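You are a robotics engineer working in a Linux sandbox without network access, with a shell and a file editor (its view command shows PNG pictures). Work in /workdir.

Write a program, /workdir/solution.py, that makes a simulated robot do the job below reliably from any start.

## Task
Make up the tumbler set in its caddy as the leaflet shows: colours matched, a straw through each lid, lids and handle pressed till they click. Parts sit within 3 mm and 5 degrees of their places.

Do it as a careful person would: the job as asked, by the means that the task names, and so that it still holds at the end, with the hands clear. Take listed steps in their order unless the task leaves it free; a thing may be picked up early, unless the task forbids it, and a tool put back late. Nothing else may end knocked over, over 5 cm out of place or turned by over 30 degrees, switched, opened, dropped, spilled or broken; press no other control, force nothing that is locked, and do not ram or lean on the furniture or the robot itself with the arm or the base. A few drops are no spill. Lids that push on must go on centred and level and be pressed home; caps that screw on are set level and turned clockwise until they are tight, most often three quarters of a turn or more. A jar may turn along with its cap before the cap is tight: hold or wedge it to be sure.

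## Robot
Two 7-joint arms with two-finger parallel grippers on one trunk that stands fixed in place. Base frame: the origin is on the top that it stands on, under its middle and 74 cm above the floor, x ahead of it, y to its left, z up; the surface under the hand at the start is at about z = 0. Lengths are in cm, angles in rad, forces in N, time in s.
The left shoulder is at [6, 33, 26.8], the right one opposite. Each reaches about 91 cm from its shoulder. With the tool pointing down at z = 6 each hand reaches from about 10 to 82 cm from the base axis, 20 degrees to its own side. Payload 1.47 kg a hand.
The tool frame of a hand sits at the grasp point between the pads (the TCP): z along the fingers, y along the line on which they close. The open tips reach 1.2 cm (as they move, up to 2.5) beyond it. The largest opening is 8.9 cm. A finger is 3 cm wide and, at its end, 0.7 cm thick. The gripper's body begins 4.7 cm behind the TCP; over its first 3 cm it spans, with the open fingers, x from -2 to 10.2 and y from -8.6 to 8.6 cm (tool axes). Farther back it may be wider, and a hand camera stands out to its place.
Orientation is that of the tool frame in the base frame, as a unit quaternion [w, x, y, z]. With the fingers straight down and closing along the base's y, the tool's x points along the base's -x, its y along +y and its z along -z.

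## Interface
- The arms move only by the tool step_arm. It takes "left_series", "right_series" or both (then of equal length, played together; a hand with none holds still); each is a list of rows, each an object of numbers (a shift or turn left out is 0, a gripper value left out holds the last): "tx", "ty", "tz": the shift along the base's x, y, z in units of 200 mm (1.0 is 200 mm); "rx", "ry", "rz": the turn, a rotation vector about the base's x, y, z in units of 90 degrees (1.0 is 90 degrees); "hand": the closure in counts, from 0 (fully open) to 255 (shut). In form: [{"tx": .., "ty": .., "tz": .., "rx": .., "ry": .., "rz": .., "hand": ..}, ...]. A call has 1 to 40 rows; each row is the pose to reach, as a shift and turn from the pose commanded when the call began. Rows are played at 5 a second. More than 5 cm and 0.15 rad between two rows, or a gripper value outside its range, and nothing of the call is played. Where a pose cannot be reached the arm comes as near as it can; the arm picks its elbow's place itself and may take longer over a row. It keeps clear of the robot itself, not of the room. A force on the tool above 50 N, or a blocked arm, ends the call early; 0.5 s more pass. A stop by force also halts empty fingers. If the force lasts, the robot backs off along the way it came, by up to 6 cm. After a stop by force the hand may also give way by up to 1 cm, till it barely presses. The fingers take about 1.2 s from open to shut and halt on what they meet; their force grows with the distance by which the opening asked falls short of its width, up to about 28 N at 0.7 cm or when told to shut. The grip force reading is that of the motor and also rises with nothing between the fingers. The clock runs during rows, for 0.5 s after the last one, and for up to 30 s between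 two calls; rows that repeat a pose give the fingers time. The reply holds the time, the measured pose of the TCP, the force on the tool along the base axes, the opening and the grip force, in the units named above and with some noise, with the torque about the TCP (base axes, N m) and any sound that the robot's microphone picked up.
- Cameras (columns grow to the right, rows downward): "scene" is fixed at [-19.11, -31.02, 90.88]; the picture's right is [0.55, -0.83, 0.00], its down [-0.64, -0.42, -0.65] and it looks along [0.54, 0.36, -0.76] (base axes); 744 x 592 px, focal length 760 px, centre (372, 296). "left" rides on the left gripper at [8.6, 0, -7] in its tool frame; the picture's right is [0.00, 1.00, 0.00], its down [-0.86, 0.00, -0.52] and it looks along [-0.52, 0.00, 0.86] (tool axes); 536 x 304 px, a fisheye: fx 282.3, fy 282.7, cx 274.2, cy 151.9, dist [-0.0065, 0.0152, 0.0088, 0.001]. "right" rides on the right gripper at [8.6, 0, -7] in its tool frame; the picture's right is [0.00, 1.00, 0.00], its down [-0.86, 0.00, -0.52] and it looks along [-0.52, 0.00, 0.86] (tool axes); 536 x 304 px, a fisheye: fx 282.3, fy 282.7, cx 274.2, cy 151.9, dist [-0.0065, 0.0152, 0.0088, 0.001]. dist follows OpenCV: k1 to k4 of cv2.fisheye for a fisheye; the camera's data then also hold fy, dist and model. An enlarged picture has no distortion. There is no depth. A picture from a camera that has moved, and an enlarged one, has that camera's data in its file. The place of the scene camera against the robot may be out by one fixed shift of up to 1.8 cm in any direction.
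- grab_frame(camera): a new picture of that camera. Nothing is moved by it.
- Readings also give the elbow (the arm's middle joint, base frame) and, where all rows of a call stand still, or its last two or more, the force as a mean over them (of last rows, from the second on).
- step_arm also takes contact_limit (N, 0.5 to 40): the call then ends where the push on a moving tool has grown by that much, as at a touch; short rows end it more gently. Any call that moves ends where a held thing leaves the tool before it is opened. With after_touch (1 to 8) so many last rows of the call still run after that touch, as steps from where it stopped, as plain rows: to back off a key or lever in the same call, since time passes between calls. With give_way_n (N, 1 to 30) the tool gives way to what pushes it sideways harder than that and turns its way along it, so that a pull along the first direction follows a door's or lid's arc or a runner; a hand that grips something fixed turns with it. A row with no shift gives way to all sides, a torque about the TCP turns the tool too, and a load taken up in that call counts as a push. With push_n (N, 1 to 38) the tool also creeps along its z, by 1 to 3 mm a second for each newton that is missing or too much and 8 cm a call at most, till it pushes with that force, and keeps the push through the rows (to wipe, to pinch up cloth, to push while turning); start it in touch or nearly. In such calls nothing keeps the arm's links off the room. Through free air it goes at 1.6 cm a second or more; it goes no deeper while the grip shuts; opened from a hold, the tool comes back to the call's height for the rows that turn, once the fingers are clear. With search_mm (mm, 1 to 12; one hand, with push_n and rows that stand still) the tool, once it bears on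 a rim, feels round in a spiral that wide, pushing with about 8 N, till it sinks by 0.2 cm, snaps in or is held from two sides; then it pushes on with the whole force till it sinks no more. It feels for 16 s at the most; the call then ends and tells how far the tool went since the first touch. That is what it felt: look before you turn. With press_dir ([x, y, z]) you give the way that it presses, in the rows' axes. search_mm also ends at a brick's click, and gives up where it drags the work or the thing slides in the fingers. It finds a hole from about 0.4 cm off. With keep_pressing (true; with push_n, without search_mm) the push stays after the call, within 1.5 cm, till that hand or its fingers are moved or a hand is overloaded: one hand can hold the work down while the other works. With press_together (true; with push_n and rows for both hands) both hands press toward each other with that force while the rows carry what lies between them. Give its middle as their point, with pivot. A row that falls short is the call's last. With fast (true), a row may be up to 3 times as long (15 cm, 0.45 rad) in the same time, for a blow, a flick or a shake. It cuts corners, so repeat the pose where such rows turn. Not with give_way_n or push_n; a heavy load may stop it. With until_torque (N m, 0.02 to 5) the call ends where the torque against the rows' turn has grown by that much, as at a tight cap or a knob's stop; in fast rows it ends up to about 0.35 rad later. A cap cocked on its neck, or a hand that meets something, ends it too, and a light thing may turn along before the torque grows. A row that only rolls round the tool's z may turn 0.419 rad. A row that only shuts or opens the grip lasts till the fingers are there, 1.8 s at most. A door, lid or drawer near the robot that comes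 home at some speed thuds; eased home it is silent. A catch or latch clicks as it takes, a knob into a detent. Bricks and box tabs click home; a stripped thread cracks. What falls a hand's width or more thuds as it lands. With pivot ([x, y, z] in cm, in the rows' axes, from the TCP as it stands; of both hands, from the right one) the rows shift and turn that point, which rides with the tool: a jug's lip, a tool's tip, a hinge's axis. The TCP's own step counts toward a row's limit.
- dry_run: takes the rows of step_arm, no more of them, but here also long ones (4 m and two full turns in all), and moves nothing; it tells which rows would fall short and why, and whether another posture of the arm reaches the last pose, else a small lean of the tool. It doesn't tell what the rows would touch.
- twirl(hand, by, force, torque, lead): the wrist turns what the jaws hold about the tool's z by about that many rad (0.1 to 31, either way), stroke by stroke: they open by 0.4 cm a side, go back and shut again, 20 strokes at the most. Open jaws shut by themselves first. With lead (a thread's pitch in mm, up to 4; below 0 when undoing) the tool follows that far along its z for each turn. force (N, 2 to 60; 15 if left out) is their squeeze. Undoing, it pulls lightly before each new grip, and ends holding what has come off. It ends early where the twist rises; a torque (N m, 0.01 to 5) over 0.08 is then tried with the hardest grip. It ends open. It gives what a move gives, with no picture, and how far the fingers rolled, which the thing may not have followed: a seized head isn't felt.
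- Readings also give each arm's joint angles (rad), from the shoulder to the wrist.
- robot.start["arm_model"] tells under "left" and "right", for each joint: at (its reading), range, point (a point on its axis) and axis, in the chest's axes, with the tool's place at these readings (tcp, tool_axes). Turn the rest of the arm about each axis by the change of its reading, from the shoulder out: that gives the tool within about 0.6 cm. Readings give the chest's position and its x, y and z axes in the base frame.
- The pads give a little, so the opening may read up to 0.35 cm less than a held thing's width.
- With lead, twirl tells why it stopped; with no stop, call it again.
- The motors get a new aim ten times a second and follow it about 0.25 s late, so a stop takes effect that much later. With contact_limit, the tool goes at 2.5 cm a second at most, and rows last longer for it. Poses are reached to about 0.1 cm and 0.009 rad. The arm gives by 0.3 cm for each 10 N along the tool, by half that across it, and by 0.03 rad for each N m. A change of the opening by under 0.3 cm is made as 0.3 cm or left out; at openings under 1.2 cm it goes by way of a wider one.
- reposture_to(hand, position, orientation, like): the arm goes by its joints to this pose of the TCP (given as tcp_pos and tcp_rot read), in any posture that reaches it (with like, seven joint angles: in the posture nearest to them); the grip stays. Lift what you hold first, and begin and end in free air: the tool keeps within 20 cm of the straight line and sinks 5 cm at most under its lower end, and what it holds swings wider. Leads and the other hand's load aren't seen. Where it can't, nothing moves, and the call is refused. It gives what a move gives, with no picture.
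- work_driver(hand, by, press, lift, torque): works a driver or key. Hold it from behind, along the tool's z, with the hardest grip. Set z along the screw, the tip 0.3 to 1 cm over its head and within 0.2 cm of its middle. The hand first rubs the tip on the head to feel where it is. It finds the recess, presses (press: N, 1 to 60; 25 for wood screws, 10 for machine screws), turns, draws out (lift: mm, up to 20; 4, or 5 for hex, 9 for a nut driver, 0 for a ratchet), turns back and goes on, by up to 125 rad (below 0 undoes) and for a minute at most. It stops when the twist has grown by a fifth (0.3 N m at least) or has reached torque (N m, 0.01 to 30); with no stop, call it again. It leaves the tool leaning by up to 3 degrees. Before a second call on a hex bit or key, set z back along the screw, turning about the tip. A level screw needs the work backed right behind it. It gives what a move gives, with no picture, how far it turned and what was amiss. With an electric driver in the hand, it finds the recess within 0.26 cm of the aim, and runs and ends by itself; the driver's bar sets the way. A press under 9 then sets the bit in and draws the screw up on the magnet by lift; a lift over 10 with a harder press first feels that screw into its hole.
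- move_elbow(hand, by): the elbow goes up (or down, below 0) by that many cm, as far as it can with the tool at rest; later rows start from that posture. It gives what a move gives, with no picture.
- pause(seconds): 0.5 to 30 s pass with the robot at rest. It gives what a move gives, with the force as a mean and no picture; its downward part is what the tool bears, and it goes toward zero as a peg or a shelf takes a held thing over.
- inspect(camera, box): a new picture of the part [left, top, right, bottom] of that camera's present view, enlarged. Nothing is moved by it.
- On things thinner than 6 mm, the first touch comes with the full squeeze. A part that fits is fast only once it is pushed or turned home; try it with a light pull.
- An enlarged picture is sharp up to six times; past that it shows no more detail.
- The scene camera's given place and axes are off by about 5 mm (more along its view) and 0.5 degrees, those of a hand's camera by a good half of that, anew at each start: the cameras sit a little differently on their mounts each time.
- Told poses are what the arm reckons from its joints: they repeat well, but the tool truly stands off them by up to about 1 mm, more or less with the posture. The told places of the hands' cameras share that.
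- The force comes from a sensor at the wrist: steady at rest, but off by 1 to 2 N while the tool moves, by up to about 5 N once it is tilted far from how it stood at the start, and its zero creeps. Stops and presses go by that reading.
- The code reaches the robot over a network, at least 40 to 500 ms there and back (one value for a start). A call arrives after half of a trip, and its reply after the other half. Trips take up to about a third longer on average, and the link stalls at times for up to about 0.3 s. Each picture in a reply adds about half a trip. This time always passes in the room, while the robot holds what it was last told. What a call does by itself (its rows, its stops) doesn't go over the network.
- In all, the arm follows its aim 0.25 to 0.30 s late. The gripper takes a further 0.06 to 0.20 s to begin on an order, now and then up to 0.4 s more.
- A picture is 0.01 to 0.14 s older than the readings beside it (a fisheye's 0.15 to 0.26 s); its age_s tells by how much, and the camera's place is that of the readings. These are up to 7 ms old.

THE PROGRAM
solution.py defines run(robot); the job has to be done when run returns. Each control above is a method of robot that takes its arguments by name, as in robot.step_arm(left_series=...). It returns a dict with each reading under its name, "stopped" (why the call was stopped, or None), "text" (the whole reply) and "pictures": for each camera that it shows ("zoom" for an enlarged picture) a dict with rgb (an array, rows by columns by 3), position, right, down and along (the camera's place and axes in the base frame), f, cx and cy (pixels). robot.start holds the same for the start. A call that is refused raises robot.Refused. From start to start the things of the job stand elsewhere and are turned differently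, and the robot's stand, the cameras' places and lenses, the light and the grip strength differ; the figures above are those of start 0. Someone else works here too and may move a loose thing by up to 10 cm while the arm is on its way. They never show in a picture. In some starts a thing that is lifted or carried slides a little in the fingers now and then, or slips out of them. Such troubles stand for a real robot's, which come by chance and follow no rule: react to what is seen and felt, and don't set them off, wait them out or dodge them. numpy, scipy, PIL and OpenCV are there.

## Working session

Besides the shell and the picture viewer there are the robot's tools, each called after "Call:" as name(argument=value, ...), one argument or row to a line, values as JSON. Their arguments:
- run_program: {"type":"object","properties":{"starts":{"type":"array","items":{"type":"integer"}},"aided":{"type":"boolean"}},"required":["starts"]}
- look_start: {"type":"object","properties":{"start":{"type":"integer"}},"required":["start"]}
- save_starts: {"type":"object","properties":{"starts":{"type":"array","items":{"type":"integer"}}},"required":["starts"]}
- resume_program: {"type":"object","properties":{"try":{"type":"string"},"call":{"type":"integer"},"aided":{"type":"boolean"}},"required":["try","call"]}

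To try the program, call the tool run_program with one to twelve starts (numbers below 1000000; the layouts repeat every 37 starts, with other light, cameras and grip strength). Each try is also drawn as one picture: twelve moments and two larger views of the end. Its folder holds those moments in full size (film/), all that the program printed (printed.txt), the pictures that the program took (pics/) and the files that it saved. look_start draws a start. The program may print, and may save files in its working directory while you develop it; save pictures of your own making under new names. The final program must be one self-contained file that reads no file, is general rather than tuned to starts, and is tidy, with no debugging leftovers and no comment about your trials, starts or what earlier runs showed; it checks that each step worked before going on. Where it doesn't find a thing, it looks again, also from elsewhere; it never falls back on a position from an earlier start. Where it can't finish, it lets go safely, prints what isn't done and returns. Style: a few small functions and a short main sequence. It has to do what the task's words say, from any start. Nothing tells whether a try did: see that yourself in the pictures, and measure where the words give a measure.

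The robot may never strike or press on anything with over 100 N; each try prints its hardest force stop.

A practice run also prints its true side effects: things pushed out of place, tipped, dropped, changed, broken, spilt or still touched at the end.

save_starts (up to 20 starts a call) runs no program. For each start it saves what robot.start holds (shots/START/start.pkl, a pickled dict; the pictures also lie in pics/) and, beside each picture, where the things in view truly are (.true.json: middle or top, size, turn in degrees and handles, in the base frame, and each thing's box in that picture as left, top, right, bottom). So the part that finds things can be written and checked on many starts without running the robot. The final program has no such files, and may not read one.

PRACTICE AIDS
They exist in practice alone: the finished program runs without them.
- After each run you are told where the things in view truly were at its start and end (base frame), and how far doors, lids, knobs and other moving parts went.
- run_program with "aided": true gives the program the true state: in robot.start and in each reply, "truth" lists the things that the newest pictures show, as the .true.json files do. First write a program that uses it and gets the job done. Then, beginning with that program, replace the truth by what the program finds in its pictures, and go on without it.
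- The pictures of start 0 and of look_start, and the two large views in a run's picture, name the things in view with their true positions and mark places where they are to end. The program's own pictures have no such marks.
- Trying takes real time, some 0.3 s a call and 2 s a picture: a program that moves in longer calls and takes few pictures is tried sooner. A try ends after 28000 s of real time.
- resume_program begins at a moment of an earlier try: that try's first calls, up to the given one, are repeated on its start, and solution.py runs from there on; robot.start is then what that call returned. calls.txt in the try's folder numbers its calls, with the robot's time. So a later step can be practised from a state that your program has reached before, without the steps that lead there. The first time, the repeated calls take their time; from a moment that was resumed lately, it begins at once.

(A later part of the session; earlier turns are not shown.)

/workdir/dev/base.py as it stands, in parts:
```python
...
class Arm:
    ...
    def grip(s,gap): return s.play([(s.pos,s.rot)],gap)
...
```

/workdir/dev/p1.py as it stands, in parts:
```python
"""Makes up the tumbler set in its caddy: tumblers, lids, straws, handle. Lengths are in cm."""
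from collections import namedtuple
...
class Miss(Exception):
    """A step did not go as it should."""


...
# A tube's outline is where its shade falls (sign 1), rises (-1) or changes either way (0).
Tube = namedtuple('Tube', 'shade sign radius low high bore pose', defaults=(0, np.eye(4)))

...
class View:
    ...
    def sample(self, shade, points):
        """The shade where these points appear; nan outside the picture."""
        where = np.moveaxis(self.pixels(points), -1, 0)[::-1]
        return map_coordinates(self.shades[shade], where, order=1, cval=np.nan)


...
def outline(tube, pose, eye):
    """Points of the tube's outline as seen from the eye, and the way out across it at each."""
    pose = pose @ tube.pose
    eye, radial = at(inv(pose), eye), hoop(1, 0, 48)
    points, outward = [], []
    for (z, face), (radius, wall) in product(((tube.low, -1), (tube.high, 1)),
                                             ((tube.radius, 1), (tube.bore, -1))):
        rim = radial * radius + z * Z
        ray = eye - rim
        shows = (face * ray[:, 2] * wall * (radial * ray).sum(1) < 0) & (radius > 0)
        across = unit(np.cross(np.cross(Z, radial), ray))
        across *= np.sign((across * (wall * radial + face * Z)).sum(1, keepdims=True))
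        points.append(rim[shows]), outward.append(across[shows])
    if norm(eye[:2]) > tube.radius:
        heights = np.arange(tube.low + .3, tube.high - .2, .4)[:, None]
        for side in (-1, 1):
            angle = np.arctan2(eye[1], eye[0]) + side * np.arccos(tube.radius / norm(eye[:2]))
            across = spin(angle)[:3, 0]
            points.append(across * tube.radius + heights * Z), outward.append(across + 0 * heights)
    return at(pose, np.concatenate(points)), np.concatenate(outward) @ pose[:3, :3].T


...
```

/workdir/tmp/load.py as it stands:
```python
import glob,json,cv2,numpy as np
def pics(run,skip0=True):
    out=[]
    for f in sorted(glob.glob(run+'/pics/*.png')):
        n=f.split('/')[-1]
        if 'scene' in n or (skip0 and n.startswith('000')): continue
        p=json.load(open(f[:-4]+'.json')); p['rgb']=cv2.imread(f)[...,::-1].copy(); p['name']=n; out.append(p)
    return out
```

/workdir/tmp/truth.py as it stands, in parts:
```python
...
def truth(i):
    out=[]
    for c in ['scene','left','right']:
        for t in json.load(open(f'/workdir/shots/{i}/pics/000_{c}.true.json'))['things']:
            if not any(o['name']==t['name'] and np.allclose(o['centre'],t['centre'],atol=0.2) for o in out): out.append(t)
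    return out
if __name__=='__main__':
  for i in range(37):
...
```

View /workdir/tmp/a.png

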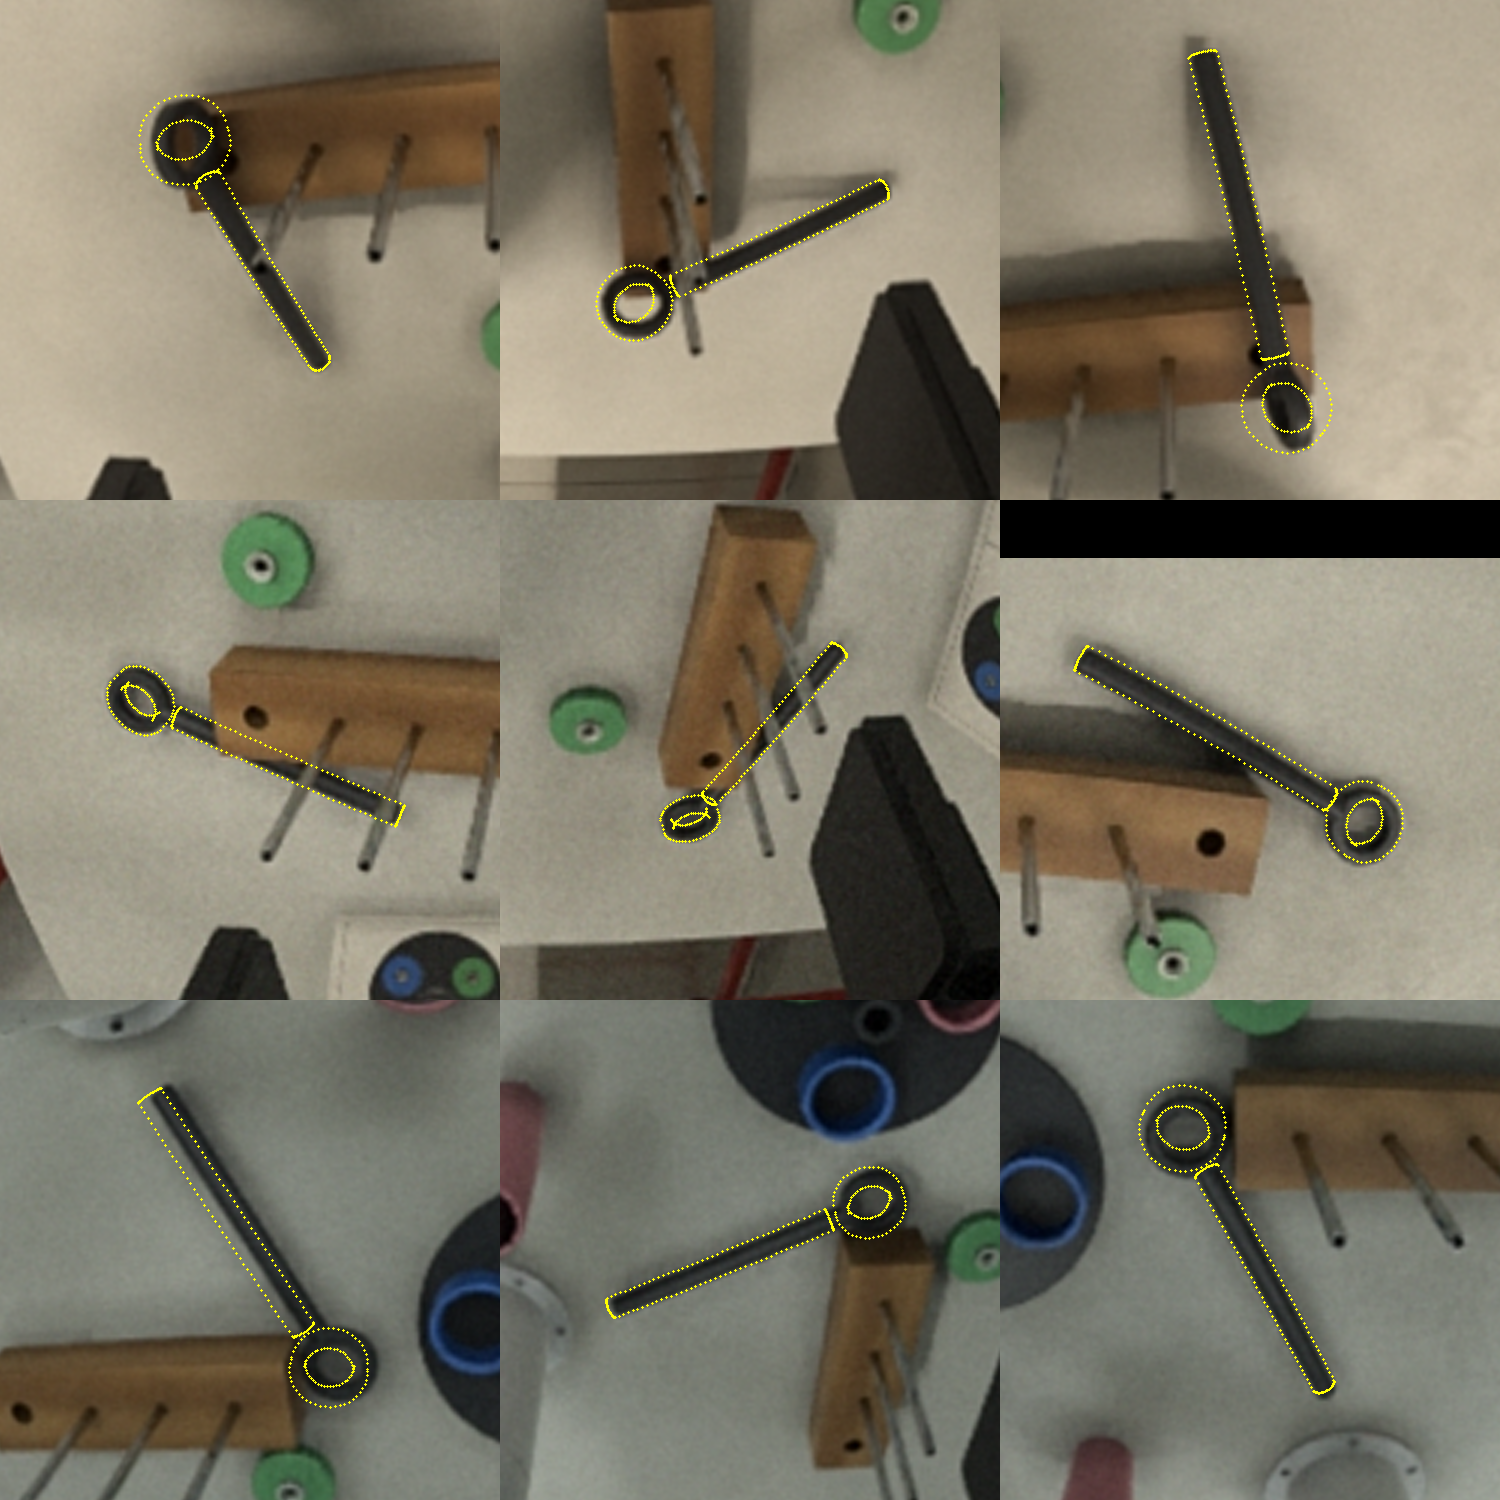

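```bash
cd /workdir; python - <<'E'
import pickle,numpy as np
for i in (0,5,14,22,35):
    d=pickle.load(open(f'shots/{i}/start.pkl','rb'))
    m=d['arm_model']['left']; print(d['chest position'], m.keys() if i==0 else '', [j for j in m['joints'][:2]] if 'joints' in m else m)
print(d.keys()); print(d['pictures']['left'].keys())
import sys; sys.path.insert(0,'tmp'); from truth import truth
for t in truth(13): print(t)
E
cat runs/008_start13/printed.txt | head -70
```

```text
[0.0, -0.0, 26.8] dict_keys(['at', 'range', 'point', 'axis', 'slides', 'tcp', 'tool_axes']) {'at': [1.07355, -0.50126, -0.42569, 2.20924, -0.20211, 1.39836, -2.41082], 'range': [[-3.05433, 3.05433], [-2.02458, 2.05949], [-3.05433, 3.05433], [-0.05236, 3.15905], [-3.05433, 3.05433], [-1.65806, 3.10669], [-3.05433, 3.05433]], 'point': [[6.0, 33.0, 0.0], [6.0, 33.0, 0.0], [-0.72, 45.37, 25.7], [3.19, 42.72, 28.0], [30.34, 20.51, 29.61], [30.34, 20.51, 29.61], [36.0, 15.43, 19.91]], 'axis': [[0.0, 0.0, -1.0], [0.8789, 0.477, 0.0], [0.2292, -0.4223, -0.877], [0.6277, 0.7527, -0.1984], [-0.734, 0.6572, 0.1712], [0.667, 0.7451, -0.0006], [0.0001, 0.0007, 1.0]], 'slides': [False, False, False, False, False, False, False], 'tcp': [36.0, 15.42, 4.93], 'tool_axes': [[-1.0, -0.0006, 0.0001], [-0.0006, 1.0, -0.0007], [-0.0001, -0.0007, -1.0]]}
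[0.0, -0.0, 26.79]  {'at': [0.89623, -0.13683, -0.3817, 2.07066, -0.05725, 1.20044, -2.60543], 'range': [[-3.05433, 3.05433], [-2.02458, 2.05949], [-3.05433, 3.05433], [-0.05236, 3.15905], [-3.05433, 3.05433], [-1.65806, 3.10669], [-3.05433, 3.05433]], 'point': [[6.0, 33.0, 0.0], [6.0, 33.0, 0.0], [3.5, 36.12, 29.03], [8.05, 33.57, 29.69], [38.08, 16.16, 24.44], [38.08, 16.16, 24.44], [44.61, 12.29, 14.73]], 'axis': [[0.0, 0.0, -1.0], [0.781, 0.6246, 0.0], [0.0852, -0.1065, -0.9907], [0.4942, 0.8679, -0.0508], [-0.8001, 0.4769, 0.3638], [0.5129, 0.8585, 0.0025], [0.0004, -0.0032, 1.0]], 'slides': [False, False, False, False, False, False, False], 'tcp': [44.6, 12.34, -0.25], 'tool_axes': [[-1.0, 0.0023, 0.0004], [0.0023, 1.0, 0.0032], [-0.0004, 0.0032, -1.0]]}
[0.01, -0.01, 26.8]  {'at': [0.81489, -0.22393, -0.1302, 1.93976, -0.02967, 1.42646, -2.44974], 'range': [[-3.05433, 3.05433], [-2.02458, 2.05949], [-3.05433, 3.05433], [-0.05236, 3.15905], [-3.05433, 3.05433], [-1.65806, 3.10669], [-3.05433, 3.05433]], 'point': [[6.0, 33.0, 0.0], [6.0, 33.0, 0.0], [1.54, 37.73, 28.57], [5.52, 34.51, 29.73], [32.62, 12.33, 32.38], [32.62, 12.33, 32.38], [38.45, 7.5, 22.66]], 'axis': [[0.0, 0.0, -1.0], [0.7276, 0.686, 0.0], [0.1523, -0.1615, -0.975], [0.6347, 0.7722, -0.0288], [-0.7616, 0.6314, 0.1463], [0.6383, 0.7698, 0.0006], [0.0015, -0.002, 1.0]], 'slides': [False, False, False, False, False, False, False], 'tcp': [38.43, 7.53, 7.68], 'tool_axes': [[-1.0, 0.0004, 0.0015], [0.0004, 1.0, 0.002], [-0.0015, 0.002, -1.0]]}
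[-0.01, 0.01, 26.81]  {'at': [1.39679, -0.44471, -1.00182, 2.17887, -0.39322, 1.23814, -2.56528], 'range': [[-3.05433, 3.05433], [-2.02458, 2.05949], [-3.05433, 3.05433], [-0.05236, 3.15905], [-3.05433, 3.05433], [-1.65806, 3.10669], [-3.05433, 3.05433]], 'point': [[6.0, 33.0, 0.0], [6.0, 33.0, 0.0], [3.82, 45.42, 26.45], [8.62, 43.67, 27.67], [39.34, 27.23, 23.29], [39.34, 27.23, 23.29], [45.71, 23.08, 13.6]], 'axis': [[0.0, 0.0, -1.0], [0.9849, 0.1731, 0.0], [0.0745, -0.4238, -0.9027], [0.3991, 0.8422, -0.3625], [-0.7926, 0.5156, 0.3255], [0.5453, 0.8382, -0.0001], [-0.0009, 0.0007, 1.0]], 'slides': [False, False, False, False, False, False, False], 'tcp': [45.73, 23.07, -1.38], 'tool_axes': [[-1.0, 0.0004, -0.0009], [0.0004, 1.0, -0.0007], [0.0009, -0.0007, -1.0]]}
[-0.0, 0.01, 26.8]  {'at': [0.56741, -0.10856, 0.16074, 2.01271, 0.01763, 1.23657, -2.42042], 'range': [[-3.05433, 3.05433], [-2.02458, 2.05949], [-3.05433, 3.05433], [-0.05236, 3.15905], [-3.05433, 3.05433], [-1.65806, 3.10669], [-3.05433, 3.05433]], 'point': [[6.0, 33.0, 0.0], [6.0, 33.0, 0.0], [3.32, 34.71, 29.13], [7.22, 31.23, 29.69], [33.33, 8.08, 25.76], [33.33, 8.08, 25.76], [39.03, 3.07, 16.06]], 'axis': [[0.0, 0.0, -1.0], [0.5375, 0.8433, 0.0], [0.0913, -0.0582, -0.9941], [0.6648, 0.7468, 0.0173], [-0.7093, 0.6237, 0.3285], [0.6605, 0.7508, 0.0007], [-0.0001, -0.0009, 1.0]], 'slides': [False, False, False, False, False, False, False], 'tcp': [39.03, 3.08, 1.08], 'tool_axes': [[-1.0, 0.0005, -0.0001], [0.0005, 1.0, 0.0009], [0.0001, 0.0009, -1.0]]}
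dict_keys(['stopped', 'text', 'time_s', 'left_tcp_pos', 'left_tcp_rot', 'left_force', 'left_ft_torque', 'left_finger_gap', 'left_grasp_force', 'left_joint angles', 'left_elbow', 'right_tcp_pos', 'right_tcp_rot', 'right_force', 'right_ft_torque', 'right_finger_gap', 'right_grasp_force', 'right_joint angles', 'right_elbow', 'chest position', 'chest axes', 'pictures', 'arm_model'])
dict_keys(['position', 'right', 'down', 'along', 'f', 'cx', 'cy', 'fy', 'dist', 'model', 'age_s', 'rgb'])
{'name': 'tumbler caddy', 'centre': [32.9, 11.3, 2.0], 'size': [19.2, 19.2, 4.0], 'yaw': -3.0, 'tilt': 0, 'foot_top_z': [0.0, 4.0], 'box': [281, 227, 409, 348]}
{'name': 'straw tumbler', 'centre': [44.3, 26.8, 6.3], 'size': [5.0, 5.0, 12.5], 'yaw': 114.0, 'tilt': 0, 'foot_top_z': [0.0, 12.5], 'box': [225, 151, 271, 220]}
{'name': 'steel straw', 'centre': [32.9, -12.5, 9.4], 'size': [0.8, 0.8, 17.5], 'yaw': -87.0, 'tilt': 0, 'foot_top_z': [0.6, 18.1], 'box': [505, 255, 532, 297]}
{'name': 'straw tumbler', 'centre': [44.3, 35.5, 6.3], 'size': [5.0, 5.0, 12.5], 'yaw': 96.0, 'tilt': 0, 'foot_top_z': [0.0, 12.5], 'box': [164, 145, 217, 214]}
{'name': 'steel straw', 'centre': [33.2, -17.5, 9.4], 'size': [0.8, 0.8, 17.5], 'yaw': -87.0, 'tilt': 0, 'foot_top_z': [0.6, 18.1], 'box': [540, 257, 572, 299]}
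{'name': 'straw tumbler', 'centre': [33.2, 45.5, 6.3], 'size': [5.0, 5.0, 12.5], 'yaw': -25.0, 'tilt': 0, 'foot_top_z': [0.0, 12.5], 'box': [74, 207, 138, 273]}
{'name': 'steel straw', 'centre': [33.5, -22.4, 9.4], 'size': [0.8, 0.8, 17.5], 'yaw': -87.0, 'tilt': 0, 'foot_top_z': [0.6, 18.1], 'box': [575, 259, 612, 301]}
{'name': 'straw lid', 'centre': [43.9, -10.7, 1.1], 'size': [5.9, 5.9, 2.2], 'yaw': -66.0, 'tilt': 0, 'foot_top_z': [0.0, 2.2], 'box': [476, 215, 516, 254]}
{'name': 'straw lid', 'centre': [25.6, 30.0, 1.1], 'size': [5.9, 5.9, 2.2], 'yaw': -100.0, 'tilt': 0, 'foot_top_z': [0.0, 2.2], 'box': [191, 296, 233, 337]}
{'name': 'straw lid', 'centre': [13.2, 17.8, 1.1], 'size': [5.9, 5.9, 2.2], 'yaw': 68.0, 'tilt': 0, 'foot_top_z': [0.0, 2.2], 'box': [259, 388, 302, 431]}
{'name': 'caddy handle', 'centre': [14.2, -7.1, 0.8], 'size': [5.0, 1.6, 23.1], 'yaw': -13.0, 'tilt': 90, 'foot_top_z': [0.0, 1.6], 'box': [378, 391, 538, 465]}
{'name': 'straw block', 'centre': [33.4, -20.0, 2.3], 'size': [22.0, 6.0, 4.5], 'yaw': -87.0, 'tilt': 0, 'foot_top_z': [0.0, 4.5], 'box': [479, 273, 639, 331]}
{'name': 'tumbler leaflet', 'centre': [63.4, 2.4, 13.3], 'size': [42.0, 19.3, 26.5], 'yaw': -89.0, 'tilt': 0, 'foot_top_z': [0.0, 26.5], 'box': [287, 0, 598, 183]}
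{'name': 'tumbler box', 'centre': [60.9, 42.3, 9.5], 'size': [6.7, 6.9, 19.0], 'yaw': -90.0, 'tilt': 0, 'foot_top_z': [0.0, 19.0], 'box': [134, 9, 206, 127]}
{'name': 'tumbler box', 'centre': [70.0, 42.3, 9.5], 'size': [6.7, 6.9, 19.0], 'yaw': -93.0, 'tilt': 0, 'foot_top_z': [0.0, 19.0], 'box': [161, 3, 218, 82]}
grip 24.5 [44.29 35.51 11.06] [0.4 0.3 0.2] 4.91 []
27.5
lift1 25.5 [44.22 35.51 12.94] [-0.2  0.1 -1.4] 4.91 []
lift 27.2 [44.27 35.51 28.03] [-0.7  0.2 -1.4] 4.91 []
hover 32.5 [33.18 17.1  16.12] [ 0.2  0.2 -1. ] 4.91 []
in 36.0 [33.23 17.01 11.65] [-0.3  0.4  0.6] 4.91 ['stopped in row 11 (left hand): the force on the tool changed by as much as was asked; the commanded pose now l']
[([44.3, 26.8, 6.3], 0, 114.0), ([33.1, 17.0, 6.9], 0, 8.0), ([33.2, 45.5, 6.3], 0, -25.0)]
grip 46.8 [25.55 29.96  2.44] [0.  0.1 0.7] 5.88 []
hover 53.9 [33.13 17.08 15.76] [ 0.1 -0.4 -0.2] 5.88 []
lid 55.2 [33.15 17.16 15.55] [-0.1 -0.2 -0.1] 5.88 []
lid 56.2 [33.14 17.17 15.44] [ 0.1 -0.1 -0.2] 5.88 []
lid 57.1 [33.15 17.14 15.21] [ 0.  -0.2 -0.2] 5.88 []
lid 58.1 [33.16 17.14 14.99] [ 0.1 -0.2  0.1] 5.88 []
lid 59.1 [33.16 17.15 14.78] [ 0.3 -0.3 -0.4] 5.88 []
lid 60.0 [33.2  17.12 14.66] [ 0.2 -0.9  1.5] 5.88 []
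lid 61.0 [33.23 17.1  14.64] [-0.4 -0.3  4.5] 5.88 []
lid 62.0 [33.24 17.09 14.63] [-0.7 -0.4  8.2] 5.88 []
lid 63.0 [33.29 17.06 14.64] [-2.1  0.4 12.7] 5.88 []
lid 64.0 [33.4  16.99 14.62] [-2.9  0.6 16.6] 5.88 []
lid 64.9 [33.4  16.99 14.51] [-2.6  0.  16.6] 5.88 ['heard: snap']
lid 65.9 [33.48 16.94 14.35] [-2.6  0.2 18.5] 5.88 []
lid 66.9 [33.47 16.91 14.31] [-3.1  1.5 21.9] 5.88 []
lid 67.8 [33.42 16.92 13.96] [-2.3  2.1 19.2] 5.84 []
lid 68.8 [33.47 16.92 13.94] [-4.   2.4 24.2] 5.84 []
lid 69.8 [33.5  16.93 13.89] [-4.4  1.5 26.1] 5.84 []
lid 70.7 [33.58 16.91 13.75] [-3.4  2.2 25.9] 5.84 []
open 73.0 [33.55 16.95 13.7 ] [ 0.1  0.  -0.3] 7.44 []
[([43.9, -10.7, 1.1], 0, -66.0), ([33.2, 17.1, 13.2], 0, -38.0), ([13.2, 17.8, 1.1], 0, 68.0)]
grip 87.5 [ 32.95 -12.55  17.54] [-0.1 -0.1  0.3] 0.81 []
lift 89.5 [ 32.87 -12.49  36.04] [ 0.1 -0.1 -0.1] 0.81 []
straw 95.3 [33.28 17.04 32.  ] [-0.1  0.   0.2] 0.81 []
straw 96.3 [33.28 17.06 31.52] [-0.4 -0.2  0.2] 0.81 []
straw 97.3 [33.26 17.04 31.02] [ 0.   0.1 -0.1] 0.81 []
straw 98.2 [33.26 17.05 30.47] [-0.2 -0.3 -0.2] 0.81 []
straw 99.2 [33.26 17.05 29.97] [-0.1 -0.1  0. ] 0.81 []
straw 100.2 [33.25 17.03 29.47] [ 0.  -0.3  0. ] 0.81 []
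straw down 104.8 [33.22 17.04 19.96] [0.2 0.  0. ] 0.81 []
straw bottom 106.7 [33.16 17.12 18.11] [ 0.3 -0.1  0.9] 0.81 ['stopped in row 6 (right hand): the force on the tool changed by as much as was asked; the commanded pose now l']
[([33.1, 17.0, 10.0], 0, -86.0), ([33.2, -17.5, 9.4], 0, -87.0), ([33.5, -22.5, 9.4], 0, -87.0)]
```

```bash
cd /workdir; cat > dev/main.py <<'E'
"""Makes up the tumbler set in its caddy: tumblers, lids, straws, handle. Lengths are in cm."""
from collections import namedtuple
from itertools import product

import cv2
import numpy as np
from numpy.linalg import inv, norm
from scipy.ndimage import gaussian_filter1d, map_coordinates
from scipy.spatial.transform import Rotation

X, Y, Z = np.eye(3)
DEG = np.pi / 180


class Miss(Exception):
    """A step did not go as it should."""


# ------------------------------------------------------------------ poses (4 x 4 matrices)

def frame(place=(0, 0, 0), turn=(0, 0, 0)):
    pose = np.eye(4)
    pose[:3, :3], pose[:3, 3] = Rotation.from_rotvec(turn).as_matrix(), place
    return pose


def spin(angle, axis=Z):
    return frame(turn=angle * axis)


def above(pose, height):
    return frame(height * Z) @ pose


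def at(pose, points):
    return np.asarray(points) @ pose[:3, :3].T + pose[:3, 3]


def turn_of(pose):
    return Rotation.from_matrix(pose[:3, :3]).as_rotvec()


def unit(vectors):
    return vectors / (norm(vectors, axis=-1, keepdims=True) + 1e-9)


def hoop(radius, z, count=12):
    angles = np.arange(count) * 2 * np.pi / count
    return np.c_[radius * np.cos(angles), radius * np.sin(angles), np.full(count, z)]


def lattice(xs, ys, zs):
    return np.array(list(product(xs, ys, zs)), float)


def pointing(place, heading, lean=0):
    """The tool pointing down, its camera toward the heading, its fingers leaning that way."""
    return frame(place, heading * Z) @ DOWN @ spin(lean, Y)


DOWN = spin(np.pi, X)
HEADINGS = np.radians(np.arange(0, 360, 15))
YAWS = [spin(angle * DEG) for angle in range(0, 360, 3)]


# ------------------------------------------------------------------ the things

# Chroma (r - g, g - b) / (r + g + b) of each material, where the table counts as white.
CHROMA = {'pink': (.14, -.03), 'green': (-.16, .12), 'blue': (-.11, -.23), 'wood': (.09, .08)}
SHADES = [*CHROMA, 'dark', 'spot']
RING_ANGLES = {'pink': 0, 'green': 120, 'blue': 240}

# At a tube's outline its shade falls (sign 1), rises (-1) or changes either way (0).
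Tube = namedtuple('Tube', 'shade sign radius low high bore pose', defaults=(0, np.eye(4)))


class Thing:
    """A shape of tubes along its z axis, and where it belongs: at an offset on its host."""
    marks = ()              # (shade, weight, points) that tell it from afar
    rests = [np.eye(4)]     # how it may rest on the table
    turns = HEADINGS        # the turns about its axis in which it fits its seat
    clicks = False

    def __init__(self, name, tubes, host=None, offset=None, seated=False):
        self.name, self.tubes, self.host, self.offset, self.seated = name, tubes, host, offset, seated
        self.pose, self.clicked = None, False
        self.skin = np.concatenate([
            at(tube.pose, hoop(tube.radius, z, 16 if tube.radius > 1 else 4)) for tube in tubes
            for z in np.linspace(tube.low, tube.high, int((tube.high - tube.low) / 1.5) + 2)])

    @property
    def seat(self):
        return self.host.pose @ self.offset


class Caddy(Thing):
    rests = YAWS

    def __init__(self):
        super().__init__('caddy', [Tube('dark', 1, 9.58, 0, .55)])
        self.socket = Thing('socket', [Tube('dark', 1, .82, 3.83, 3.83)], self, np.eye(4), True)
        self.rings = {colour: Thing(colour + ' ring', [Tube(colour, 1, 2.89, .6, 3, 2.41)], self,
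                                    spin(angle * DEG) @ frame(5.8 * X), True)
                      for colour, angle in RING_ANGLES.items()}
        self.marks = [('dark', .3, hoop(9, 1)), ('dark', -.3, hoop(10.5, 1))]
        self.marks += [(colour, .45, at(ring.offset, hoop(2.6, 3))) for colour, ring in self.rings.items()]


class Tumbler(Thing):
    width, hold, depth = 4.92, 11, 2.4

    def __init__(self, colour, ring):
        tubes = [Tube(colour, 1, 2.5, 6.5, 12.4), Tube(colour, 1, 2.22, .1, 3),
                 Tube('dark', 1, 2.22, 12.5, 12.5)]
        super().__init__(colour + ' tumbler', tubes, ring, frame(.6 * Z))
        self.marks = [(colour, .6, np.r_[hoop(1.5, 2), hoop(1.5, 6)]), (colour, -.6, hoop(4.5, 2)),
                      ('dark', .6, hoop(1.3, 12)), ('dark', -.4, hoop(3.5, 12))]


class Lid(Thing):
    width, hold, depth = 5.87, 2.3, 1
    clicks, press_gap, press_height = True, 2.6, 1.55

    def __init__(self, colour, tumbler):
        tubes = [Tube(colour, 1, 2.92, 0, 1.38), Tube(colour, -1, .93, 1.55, 2.2)]
        super().__init__(colour + ' lid', tubes, tumbler, frame(11.5 * Z))
        self.marks = [(colour, 1.3, hoop(2.2, 1)), (colour, -1, hoop(4, 1)), (colour, -.3, hoop(.3, 2))]


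class Straw(Thing):
    width, hold, depth = .81, 16.5, 13.05
    marks = [('spot', .8, [17.5 * Z]), ('wood', .4, hoop(1.5, 3.5))]
    rests = [frame(.6 * Z)]

    def __init__(self, colour, lid):
        tubes = [Tube('dark', 0, .4, 0, 17.4), Tube('dark', 1, .33, 17.5, 17.5)]
        super().__init__(colour + ' straw', tubes, lid, frame(-10.85 * Z))


class Handle(Thing):
    width, hold, depth = 1.2, 21.8, 3.4
    clicks, press_gap, press_height = True, 0, 23.1
    turns = (0, np.pi)
    rests = [yaw @ frame((.8 + max(0, -20.6 * np.sin(slope))) * Z, (90 * DEG - slope) * Y)
             for yaw in YAWS for slope in np.radians([0, 9, 18, -9, -18])]

    def __init__(self, socket):
        eye, rod = frame(20.6 * Z, 90 * DEG * Y), np.linspace(.7, 17, 10)
        tubes = [Tube('dark', 1, .8, 0, 17.5), Tube('dark', 1, 2.5, -.6, .6, 1.6, eye)]
        super().__init__('handle', tubes, socket, frame(.6 * Z))
        around = np.r_[lattice([0], (-1.8, 1.8), rod), lattice([0], [0], (-1, -1.5, -2, 24, 24.5, 25))]
        self.marks = [('dark', .7, lattice([0], [0], rod)), ('dark', .3, at(eye, hoop(2.05, 0))),
                      ('dark', -1, around)]


# ------------------------------------------------------------------ seeing

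CORNER, CELL, CELLS = np.array([-20., -75, 1]), np.array([.5, .5, 1]), (190, 320, 18)
FINGER_ROW = 190


def camera_pose(picture):
    return np.r_[np.transpose([picture[k] for k in ('right', 'down', 'along', 'position')]), [[0, 0, 0, 1]]]


def pixels(lens, pose, points):
    rays = at(inv(pose), points)
    if 'dist' in lens:
        angle = np.arctan2(norm(rays[..., :2], axis=-1), rays[..., 2])[..., None]
        flat = unit(rays[..., :2]) * angle * np.polyval([*lens['dist'][::-1], 1], angle ** 2)
    else:
        flat = rays[..., :2] / np.maximum(rays[..., 2:], .1)
    return flat * (lens['f'], lens.get('fy', lens['f'])) + (lens['cx'] - .5, lens['cy'] - .5)


def table_tint(picture):
    total = picture['rgb'].sum(2)
    return np.median(picture['rgb'][total >= np.median(total)], axis=0)


class View:
    """A picture of an arm's camera, split into how much of each shade it shows."""

    def __init__(self, arm, picture):
        self.arm, self.lens = arm, picture
        rgb = cv2.GaussianBlur((picture['rgb'] / arm.tint).astype(np.float32), (0, 0), .7)
        rgb /= np.percentile(rgb.max(2), 75)
        self.total, self.shades = rgb.sum(2), {'dark': 1 - 2 * rgb.max(2) + rgb.min(2)}
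        u, v = rgb[..., 0] - rgb[..., 1], rgb[..., 1] - rgb[..., 2]
        for shade, (a, b) in CHROMA.items():
            self.shades[shade] = np.maximum(a * u + b * v - 1.5 * abs(a * v - b * u), 0) / (a * a + b * b) / 2

    @property
    def pose(self):
        return camera_pose(self.lens) @ self.arm.mount

    def sample(self, shade, points):
        """The shade where these points appear; nan outside the picture."""
        where = np.moveaxis(pixels(self.lens, self.pose, points), -1, 0)[::-1]
        return map_coordinates(self.shades[shade], where, order=1, cval=np.nan)

    def masks(self):
        """For each of SHADES, 1 where the picture shows it and 0 where not."""
        dark = self.shades['dark']
        spots = cv2.dilate(cv2.morphologyEx(dark, cv2.MORPH_TOPHAT, np.ones((9, 9))), np.ones((3, 3)))
        shares = [5.5 * self.shades[shade] / (self.total + .2) for shade in CHROMA]
        return np.clip(np.array([*shares, 3.5 * dark, 3.5 * spots]) - 1, 0, 1)


def fuse(views):
    """For each shade, how far the views agree that it fills each cell over the table."""
    points = np.moveaxis(np.indices(CELLS), 0, -1).reshape(CELLS[0], -1, 3) * CELL + CORNER
    filled, weights = np.zeros((len(SHADES), *points.shape[:2]), np.float32), .1
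    for view in views:
        u, v = np.moveaxis(pixels(view.lens, view.pose, points).astype(np.float32), -1, 0)
        weight = unit(points - view.pose[:3, 3])[..., 2] ** 4
        weight *= (u > 0) & (u < view.total.shape[1] - 1) & (v > 0) & (v < FINGER_ROW)
        filled += weight * [cv2.remap(mask, u, v, cv2.INTER_LINEAR) for mask in view.masks()]
        weights = weights + weight
    return (filled / weights).reshape(-1, *CELLS)


def detect(filled, thing, taken=()):
    """Where on the table the thing's marks match best, outside the discs taken; None if nowhere."""
    shades = np.concatenate([[SHADES.index(shade)] * len(points) for shade, _, points in thing.marks])
    weights = np.concatenate([[weight / len(points)] * len(points) for _, weight, points in thing.marks])
    marks = np.concatenate([points for *_, points in thing.marks])
    strides, best, found = np.array(filled.strides) // filled.itemsize, .5, None
    for rest in thing.rests:
        cells = np.rint(at(rest, marks) / CELL - Z).astype(int)
        cells[:, 2] = cells[:, 2].clip(0, CELLS[2] - 1)
        seeds = np.argwhere(filled[shades[0], 30:-30, 30:-30, cells[0, 2]] > .3) + 30 - cells[0, :2]
        for centre, radius in taken:
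            seeds = seeds[norm(seeds * CELL[:2] + CORNER[:2] - centre, axis=1) > radius]
        index = (seeds @ strides[1:3])[:, None] + np.c_[shades, cells] @ strides
        scores = filled.take(index, mode='clip') @ weights
        if len(seeds) and scores.max() > best:
            best, found = scores.max(), frame([*seeds[scores.argmax()] * CELL[:2] + CORNER[:2], 0]) @ rest
    return found


def outline(tube, pose, eye):
    """Points of the tube's outline as seen from the eye, and the way out across it at each."""
    pose = pose @ tube.pose
    eye, radial = at(inv(pose), eye), hoop(1, 0, 48)
    points, outward = [], []
    for (z, face), (radius, wall) in product(((tube.low, -1), (tube.high, 1)),
                                             ((tube.radius, 1), (tube.bore, -1))):
        rim = radial * radius + z * Z
        ray = eye - rim
        shows = (face * ray[:, 2] * wall * (radial * ray).sum(1) < 0) & (radius > 0)
        across = unit(np.cross(np.cross(Z, radial), ray))
        across *= np.sign((across * (wall * radial + face * Z)).sum(1, keepdims=True))
        points.append(rim[shows])
        outward.append(across[shows])
    heights = np.arange(tube.low + .3, tube.high - .2, .4)[:, None]
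    for side in (-1, 1) if norm(eye[:2]) > tube.radius else ():
        across = spin(np.arctan2(eye[1], eye[0]) + side * np.arccos(tube.radius / norm(eye[:2])))[:3, 0]
        points.append(across * tube.radius + heights * Z)
        outward.append(across + 0 * heights)
    return at(pose, np.concatenate(points)), np.concatenate(outward) @ pose[:3, :3].T


def edges(view, tube, pose, reach):
    """The outline points in the picture, how far out the edge lies at each, and how clear it is."""
    points, outward = outline(tube, pose, view.pose[:3, 3])
    steps = np.linspace(-1.3, 1.3, 27) * reach
    profile = view.sample(tube.shade, points[:, None] + outward[:, None] * steps[:, None])
    seen = ~np.isnan(profile).any(1)
    slope = gaussian_filter1d(profile[seen], 1.5, axis=1, order=1)
    slope = np.maximum(-tube.sign * slope if tube.sign else abs(slope), 0)
    peak = slope[:, 3:-3].argmax(1) + 3
    before, top, after = (slope[np.arange(len(peak)), peak + k] for k in (-1, 0, 1))
    clear = np.clip(top / .01 - .3, 0, 1) * (top > np.maximum(before, after))
    offset = steps[peak] + (after - before) / (4 * top - 2 * before - 2 * after + 1e-9) * reach / 10
    return points[seen], outward[seen], offset * (clear > 0), clear


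def fit(views, tubes, pose, slack, reach, mount_slack=(0,) * 6):
    """Shifts and turns the pose, by about its slack, till the outline lies on the edges seen.

    Returns the pose and the share of the outline that agrees. With mount_slack it also corrects
    how the views' camera sits on its hand.
    """
    scale, moved = np.r_[slack, mount_slack], np.zeros(12)
    for span in np.geomspace(reach, .2, 6):
        rows, offsets, clear = [], [], []
        for view, tube in product(views, tubes):
            points, outward, offset, sure = edges(view, tube, pose, span)
            row = []
            for body, sign in ((pose, 1), (view.pose, -1)):
                way = sign * outward @ body[:3, :3]
                row += [way, np.cross(at(inv(body), points), way)]
            rows.append(np.hstack(row) * scale)
            offsets.append(offset)
            clear.append(sure)
        rows, offsets, clear = map(np.concatenate, (rows, offsets, clear))
        step = np.zeros(12)
        for tolerance in span * np.array([1, .6, .4, .3, .3]):
            weighted = rows.T * clear * 25 / (1 + ((offsets - rows @ step) / tolerance) ** 2) ** 2
            step = np.linalg.solve(weighted @ rows + np.eye(12), weighted @ offsets - moved)
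        moved += step
        shift, turn, mount_shift, mount_turn = (step * scale).reshape(4, 3)
        pose = pose @ frame(shift, turn)
        views[0].arm.mount = views[0].arm.mount @ frame(mount_shift, mount_turn)
    return pose, clear @ (abs(offsets - rows @ step) < .08) / max(len(clear), 20)


STANDING, TURNING, FREE = (1, 1, 0, 0, 0, 0), (1, 1, 0, 0, 0, .2), (1, 1, 1, .1, .1, .5)


def settle(views, thing, guess, slack, reach=.8, least=.4):
    """The thing's exact pose near the guess; a Miss if the views do not show it there."""
    pose, share = fit(views, thing.tubes, guess, slack, reach)
    if share < least:
        raise Miss(f'the {thing.name} is not where it should be')
    return pose


# ------------------------------------------------------------------ an arm

TRAVEL_HEIGHT, CEILING = 30, 20


def tip(gap):
    """How far the fingers reach beyond the TCP at this opening."""
    return np.interp(gap, (1.6, 3, 5, 5.9, 7, 8.9), (2.5, 2.45, 2.25, 2.1, 1.87, 1.2))


def hand(gap):
    """The gripper, its camera and the wrist as balls (x, y, z, radius) in the tool frame."""
    finger = [(x, gap / 2 + out, tip(gap) - back, radius) for x in (-.8, .8)
              for out, back, radius in ((.45, .7, .7), (.8, 2.2, .9), (1.6, 4.6, 1.4), (2.6, 7.6, 1.7))]
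    half = np.array([*finger, (0, 3, -8.6, 3.8)])
    return np.r_[half, half * (1, -1, 1, 1), [(5, 0, -8, 2.4), (8.8, 0, -8, 2.9), (-1.5, 0, -12, 4),
                                              (0, 0, -17, 5), (0, 0, -23, 5.5)]]


class Arm:
    def __init__(self, robot, side):
        self.robot, self.side, self.sign = robot, side, 1 if side == 'left' else -1
        self.base = np.array([6., 33 * self.sign, 0])
        self.thing = self.grasp = None      # what it holds, and that thing's pose in the tool frame
        self.clicked = False
        self.note(robot.start)
        self.lens = robot.start['pictures'][side]
        self.camera, self.mount = inv(self.pose) @ camera_pose(self.lens), np.eye(4)
        self.tint = table_tint(self.lens)

    def note(self, reply):
        turn = Rotation.from_quat(np.roll(reply[self.side + '_tcp_rot'], -1)).as_rotvec()
        self.pose = frame(reply[self.side + '_tcp_pos'], turn)
        self.gap, self.force = reply[self.side + '_finger_gap'], np.array(reply[self.side + '_force'])
        self.clicked |= 'snap' in reply['text']

    def polar(self, pose):
        """Radius, azimuth, height, roll and tilt of a pose as the arm's base sees it."""
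        x, y, z = pose[:3, 3] - self.base
        local = spin(-np.arctan2(y, x)) @ pose @ DOWN
        roll = np.arctan2(local[1, 0] - local[0, 1], local[0, 0] + local[1, 1])
        return np.r_[np.hypot(x, y), np.arctan2(y, x), z, roll, turn_of(spin(-roll) @ local)]

    def strain(self, pose):
        """0 for an easy pose, more near the limits of the joints, inf beyond them."""
        radius, azimuth, _, roll = self.polar(pose)[:4]
        shoulder = at(inv(pose), self.base + 26.8 * Z)
        span = np.hypot(norm(shoulder[:2]) - 7.6, shoulder[2] + 24.7)
        if not 14 < span < 63 or abs(roll) > 152 * DEG or abs(azimuth) > 150 * DEG:
            return np.inf
        return .1 * roll ** 2 + max(0, span - 57, 20 - span) * .3

    def path(self, start, goal, pace=1):
        """Poses from start to goal, round the arm's base, so that the wrist never winds up."""
        a, b = self.polar(start), self.polar(goal)
        radius, azimuth, z, roll, *tilt = b - a
        count = max(norm([radius, azimuth * max(a[0], b[0]), z]) / 4, (abs(azimuth + roll) + norm(tilt)) / .13)
        poses = [frame(self.base, v[1] * Z) @ frame((v[0], 0, v[2]), v[3] * Z) @ frame(turn=v[4:]) @ DOWN
                 for v in np.linspace(a, b, int(count / pace) + 2)[1:]]
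        for pose in poses:
            pose[0, 3] = min(pose[0, 3], max(start[0, 3], goal[0, 3], 40))
        return poses

    def rows(self, poses, **more):
        shifts = [np.r_[(pose - self.pose)[:3, 3] / 20, turn_of(pose @ inv(self.pose)) / (90 * DEG)]
                  for pose in poses]
        return {self.side + '_series': [dict(zip(('tx', 'ty', 'tz', 'rx', 'ry', 'rz'), map(float, shift)), **more)
                                        for shift in shifts]}

    def can(self, *goals):
        stops = [self.pose, *goals]
        poses = [pose for a, b in zip(stops, stops[1:]) for pose in self.path(a, b, pace=4)]
        return 'every row is in reach' in self.robot.dry_run(**self.rows(poses))['text']

    def play(self, poses, **options):
        """Moves through the poses; returns why it was stopped, if it was."""
        for first in range(0, len(poses), 20):
            reply = self.robot.step_arm(**self.rows(poses[first:first + 20]), **options)
            self.note(reply)
            if self.thing and self.gap < self.width - .35:
                name, self.thing = self.thing.name, None
                raise Miss(f'the {name} slipped out of the fingers')
            if reply['stopped']:
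                return reply['stopped']

    def go(self, goal, **options):
        stopped = self.play(self.path(self.pose, goal) + [goal], **options)
        if stopped or norm((goal - self.pose)[:3, 3]) > .7:
            raise Miss(f'the {self.side} hand did not get through: {stopped or "out of reach"}')

    def creep(self, goal):
        self.go(goal, contact_limit=6)

    def touch(self, goal, force=5):
        """Moves toward the goal till something is felt; tells whether it was."""
        return bool(self.play(self.path(self.pose, goal), contact_limit=force))

    def clear(self, pose, thing=None, grasp=None):
        """The pose, raised till the hand and its load pass over all that stands on the table."""
        thing, grasp = (thing, grasp) if thing else (self.thing, self.grasp)
        lowest = at(pose @ grasp, thing.skin)[:, 2].min() if thing else np.inf
        return above(pose, max(0, TRAVEL_HEIGHT - pose[2, 3], CEILING - lowest))

    def rise(self):
        if self.clear(self.pose)[2, 3] > self.pose[2, 3] + .5:
            self.go(self.clear(self.pose))

    def travel(self, goal):
        self.rise()
        self.go(self.clear(goal))

    def park(self):
        self.travel(pointing((14, 62 * self.sign, 40), 75 * DEG * self.sign))

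    def open(self, gap):
        self.thing = None
        self.note(self.robot.step_arm(**self.rows([self.pose], hand=float(np.clip((8.95 - gap) / .0351, 0, 255)))))

    def seize(self, thing, pose, width):
        self.open(0)
        if abs(self.gap - width) > .35:
            raise Miss(f'the fingers missed the {thing.name}')
        self.thing, self.grasp, self.width = thing, inv(self.pose) @ pose, self.gap
        self.grasp[1, 3] -= at(self.grasp, at(inv(self.grasp), [0, 0, 0]) * Z)[1]

    def aimed(self, pose, point, angle):
        """The pose, shifted level till the camera sees the point this far off the tool's axis."""
        eye, ray = (pose @ self.camera)[:3, 3], (pose @ spin(-angle, Y))[:3, 2]
        return frame(point - eye - ray * (point[2] - eye[2]) / ray[2]) @ pose

    def look(self, points=None):
        """A view, enlarged round the points if they fill a small enough part of it."""
        if points is not None:
            spots = pixels(self.lens, self.pose @ self.camera, points)
            height, width = self.lens['rgb'].shape[:2]
            low, high = spots.min(0).clip(0), np.minimum(spots.max(0), (width, height))
            size = int(max(80, (high - low).max() + 40))
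            if size <= height:
                left, top = np.clip((low + high - size) / 2, 0, (width - size, height - size)).astype(int).tolist()
                box = [left, top, left + size, top + size]
                return View(self, self.robot.inspect(camera=self.side, box=box)['pictures']['zoom'])
        return View(self, self.robot.grab_frame(camera=self.side)['pictures'][self.side])

    def regard(self):
        """Sees how the load sits in the fingers, as it may have slid or swung there."""
        pose = self.pose @ self.grasp
        pivot = self.pose @ frame(Z)
        tubes = [tube._replace(pose=inv(pivot) @ pose @ tube.pose) for tube in self.thing.tubes]
        view = self.look(at(pose, self.thing.skin))
        moved, share = fit([view], tubes, pivot, (.3, .1, .5, .01, .1, .01), .8)
        if share > .3:
            self.grasp = inv(self.pose) @ moved @ inv(pivot) @ pose


# ------------------------------------------------------------------ the job

SURVEY = ((19, 12, 180), (19, -2, -90), (19, 10, 0), (44, 13, -90), (40, 22, 0), (32, 50, 90))
LEANS = np.radians([0, 15, -15, 30])
MEETING = np.array([33., 0, 42])
FIXTURES = np.r_[hoop(6.5, 30, 24) + (6, 33, 0), hoop(6.5, 30, 24) + (6, -33, 0), hoop(6.5, 40, 24) - 2 * X]


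class Job:
    def __init__(self, robot):
        self.arms = [Arm(robot, 'left'), Arm(robot, 'right')]
        self.caddy, self.wood = Caddy(), np.zeros((0, 3))
        self.tumblers = [Tumbler(colour, ring) for colour, ring in self.caddy.rings.items()]
        self.lids = [Lid(*pair) for pair in zip(RING_ANGLES, self.tumblers)]
        self.straws = [Straw(*pair) for pair in zip(RING_ANGLES, self.lids)]
        self.handle = Handle(self.caddy.socket)
        self.parts = [*self.tumblers, *self.lids, *self.straws, self.handle]
        self.things = [self.caddy, self.caddy.socket, *self.caddy.rings.values(), *self.parts]
        self.active, self.calibrated = self.arms[0], False

    def other(self, arm):
        return self.arms[arm is self.arms[0]]

    def use(self, arm):
        """Makes room for this arm."""
        if self.other(arm).pose[1, 3] * self.other(arm).sign < 61:
            self.other(arm).park()
        return arm

    # ---- finding things

    def survey(self):
        """Looks over the whole table with both hands and finds what is not yet in the caddy."""
        views = []
        for arm in self.arms:
            arm.rise()
        for arm in self.arms:
            for x, y, heading in SURVEY:
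                self.use(arm).travel(pointing((x, y * arm.sign, 42), heading * DEG * arm.sign))
                views.append(arm.look())
        filled = fuse(views)
        self.caddy.pose = detect(filled, self.caddy)
        if self.caddy.pose is None:
            raise Miss('the caddy is not to be seen')
        self.locate_caddy(views, 1.5)
        if not self.calibrated:
            for arm in self.arms[::-1]:
                self.calibrate(arm)
            filled, self.calibrated = fuse(views), True
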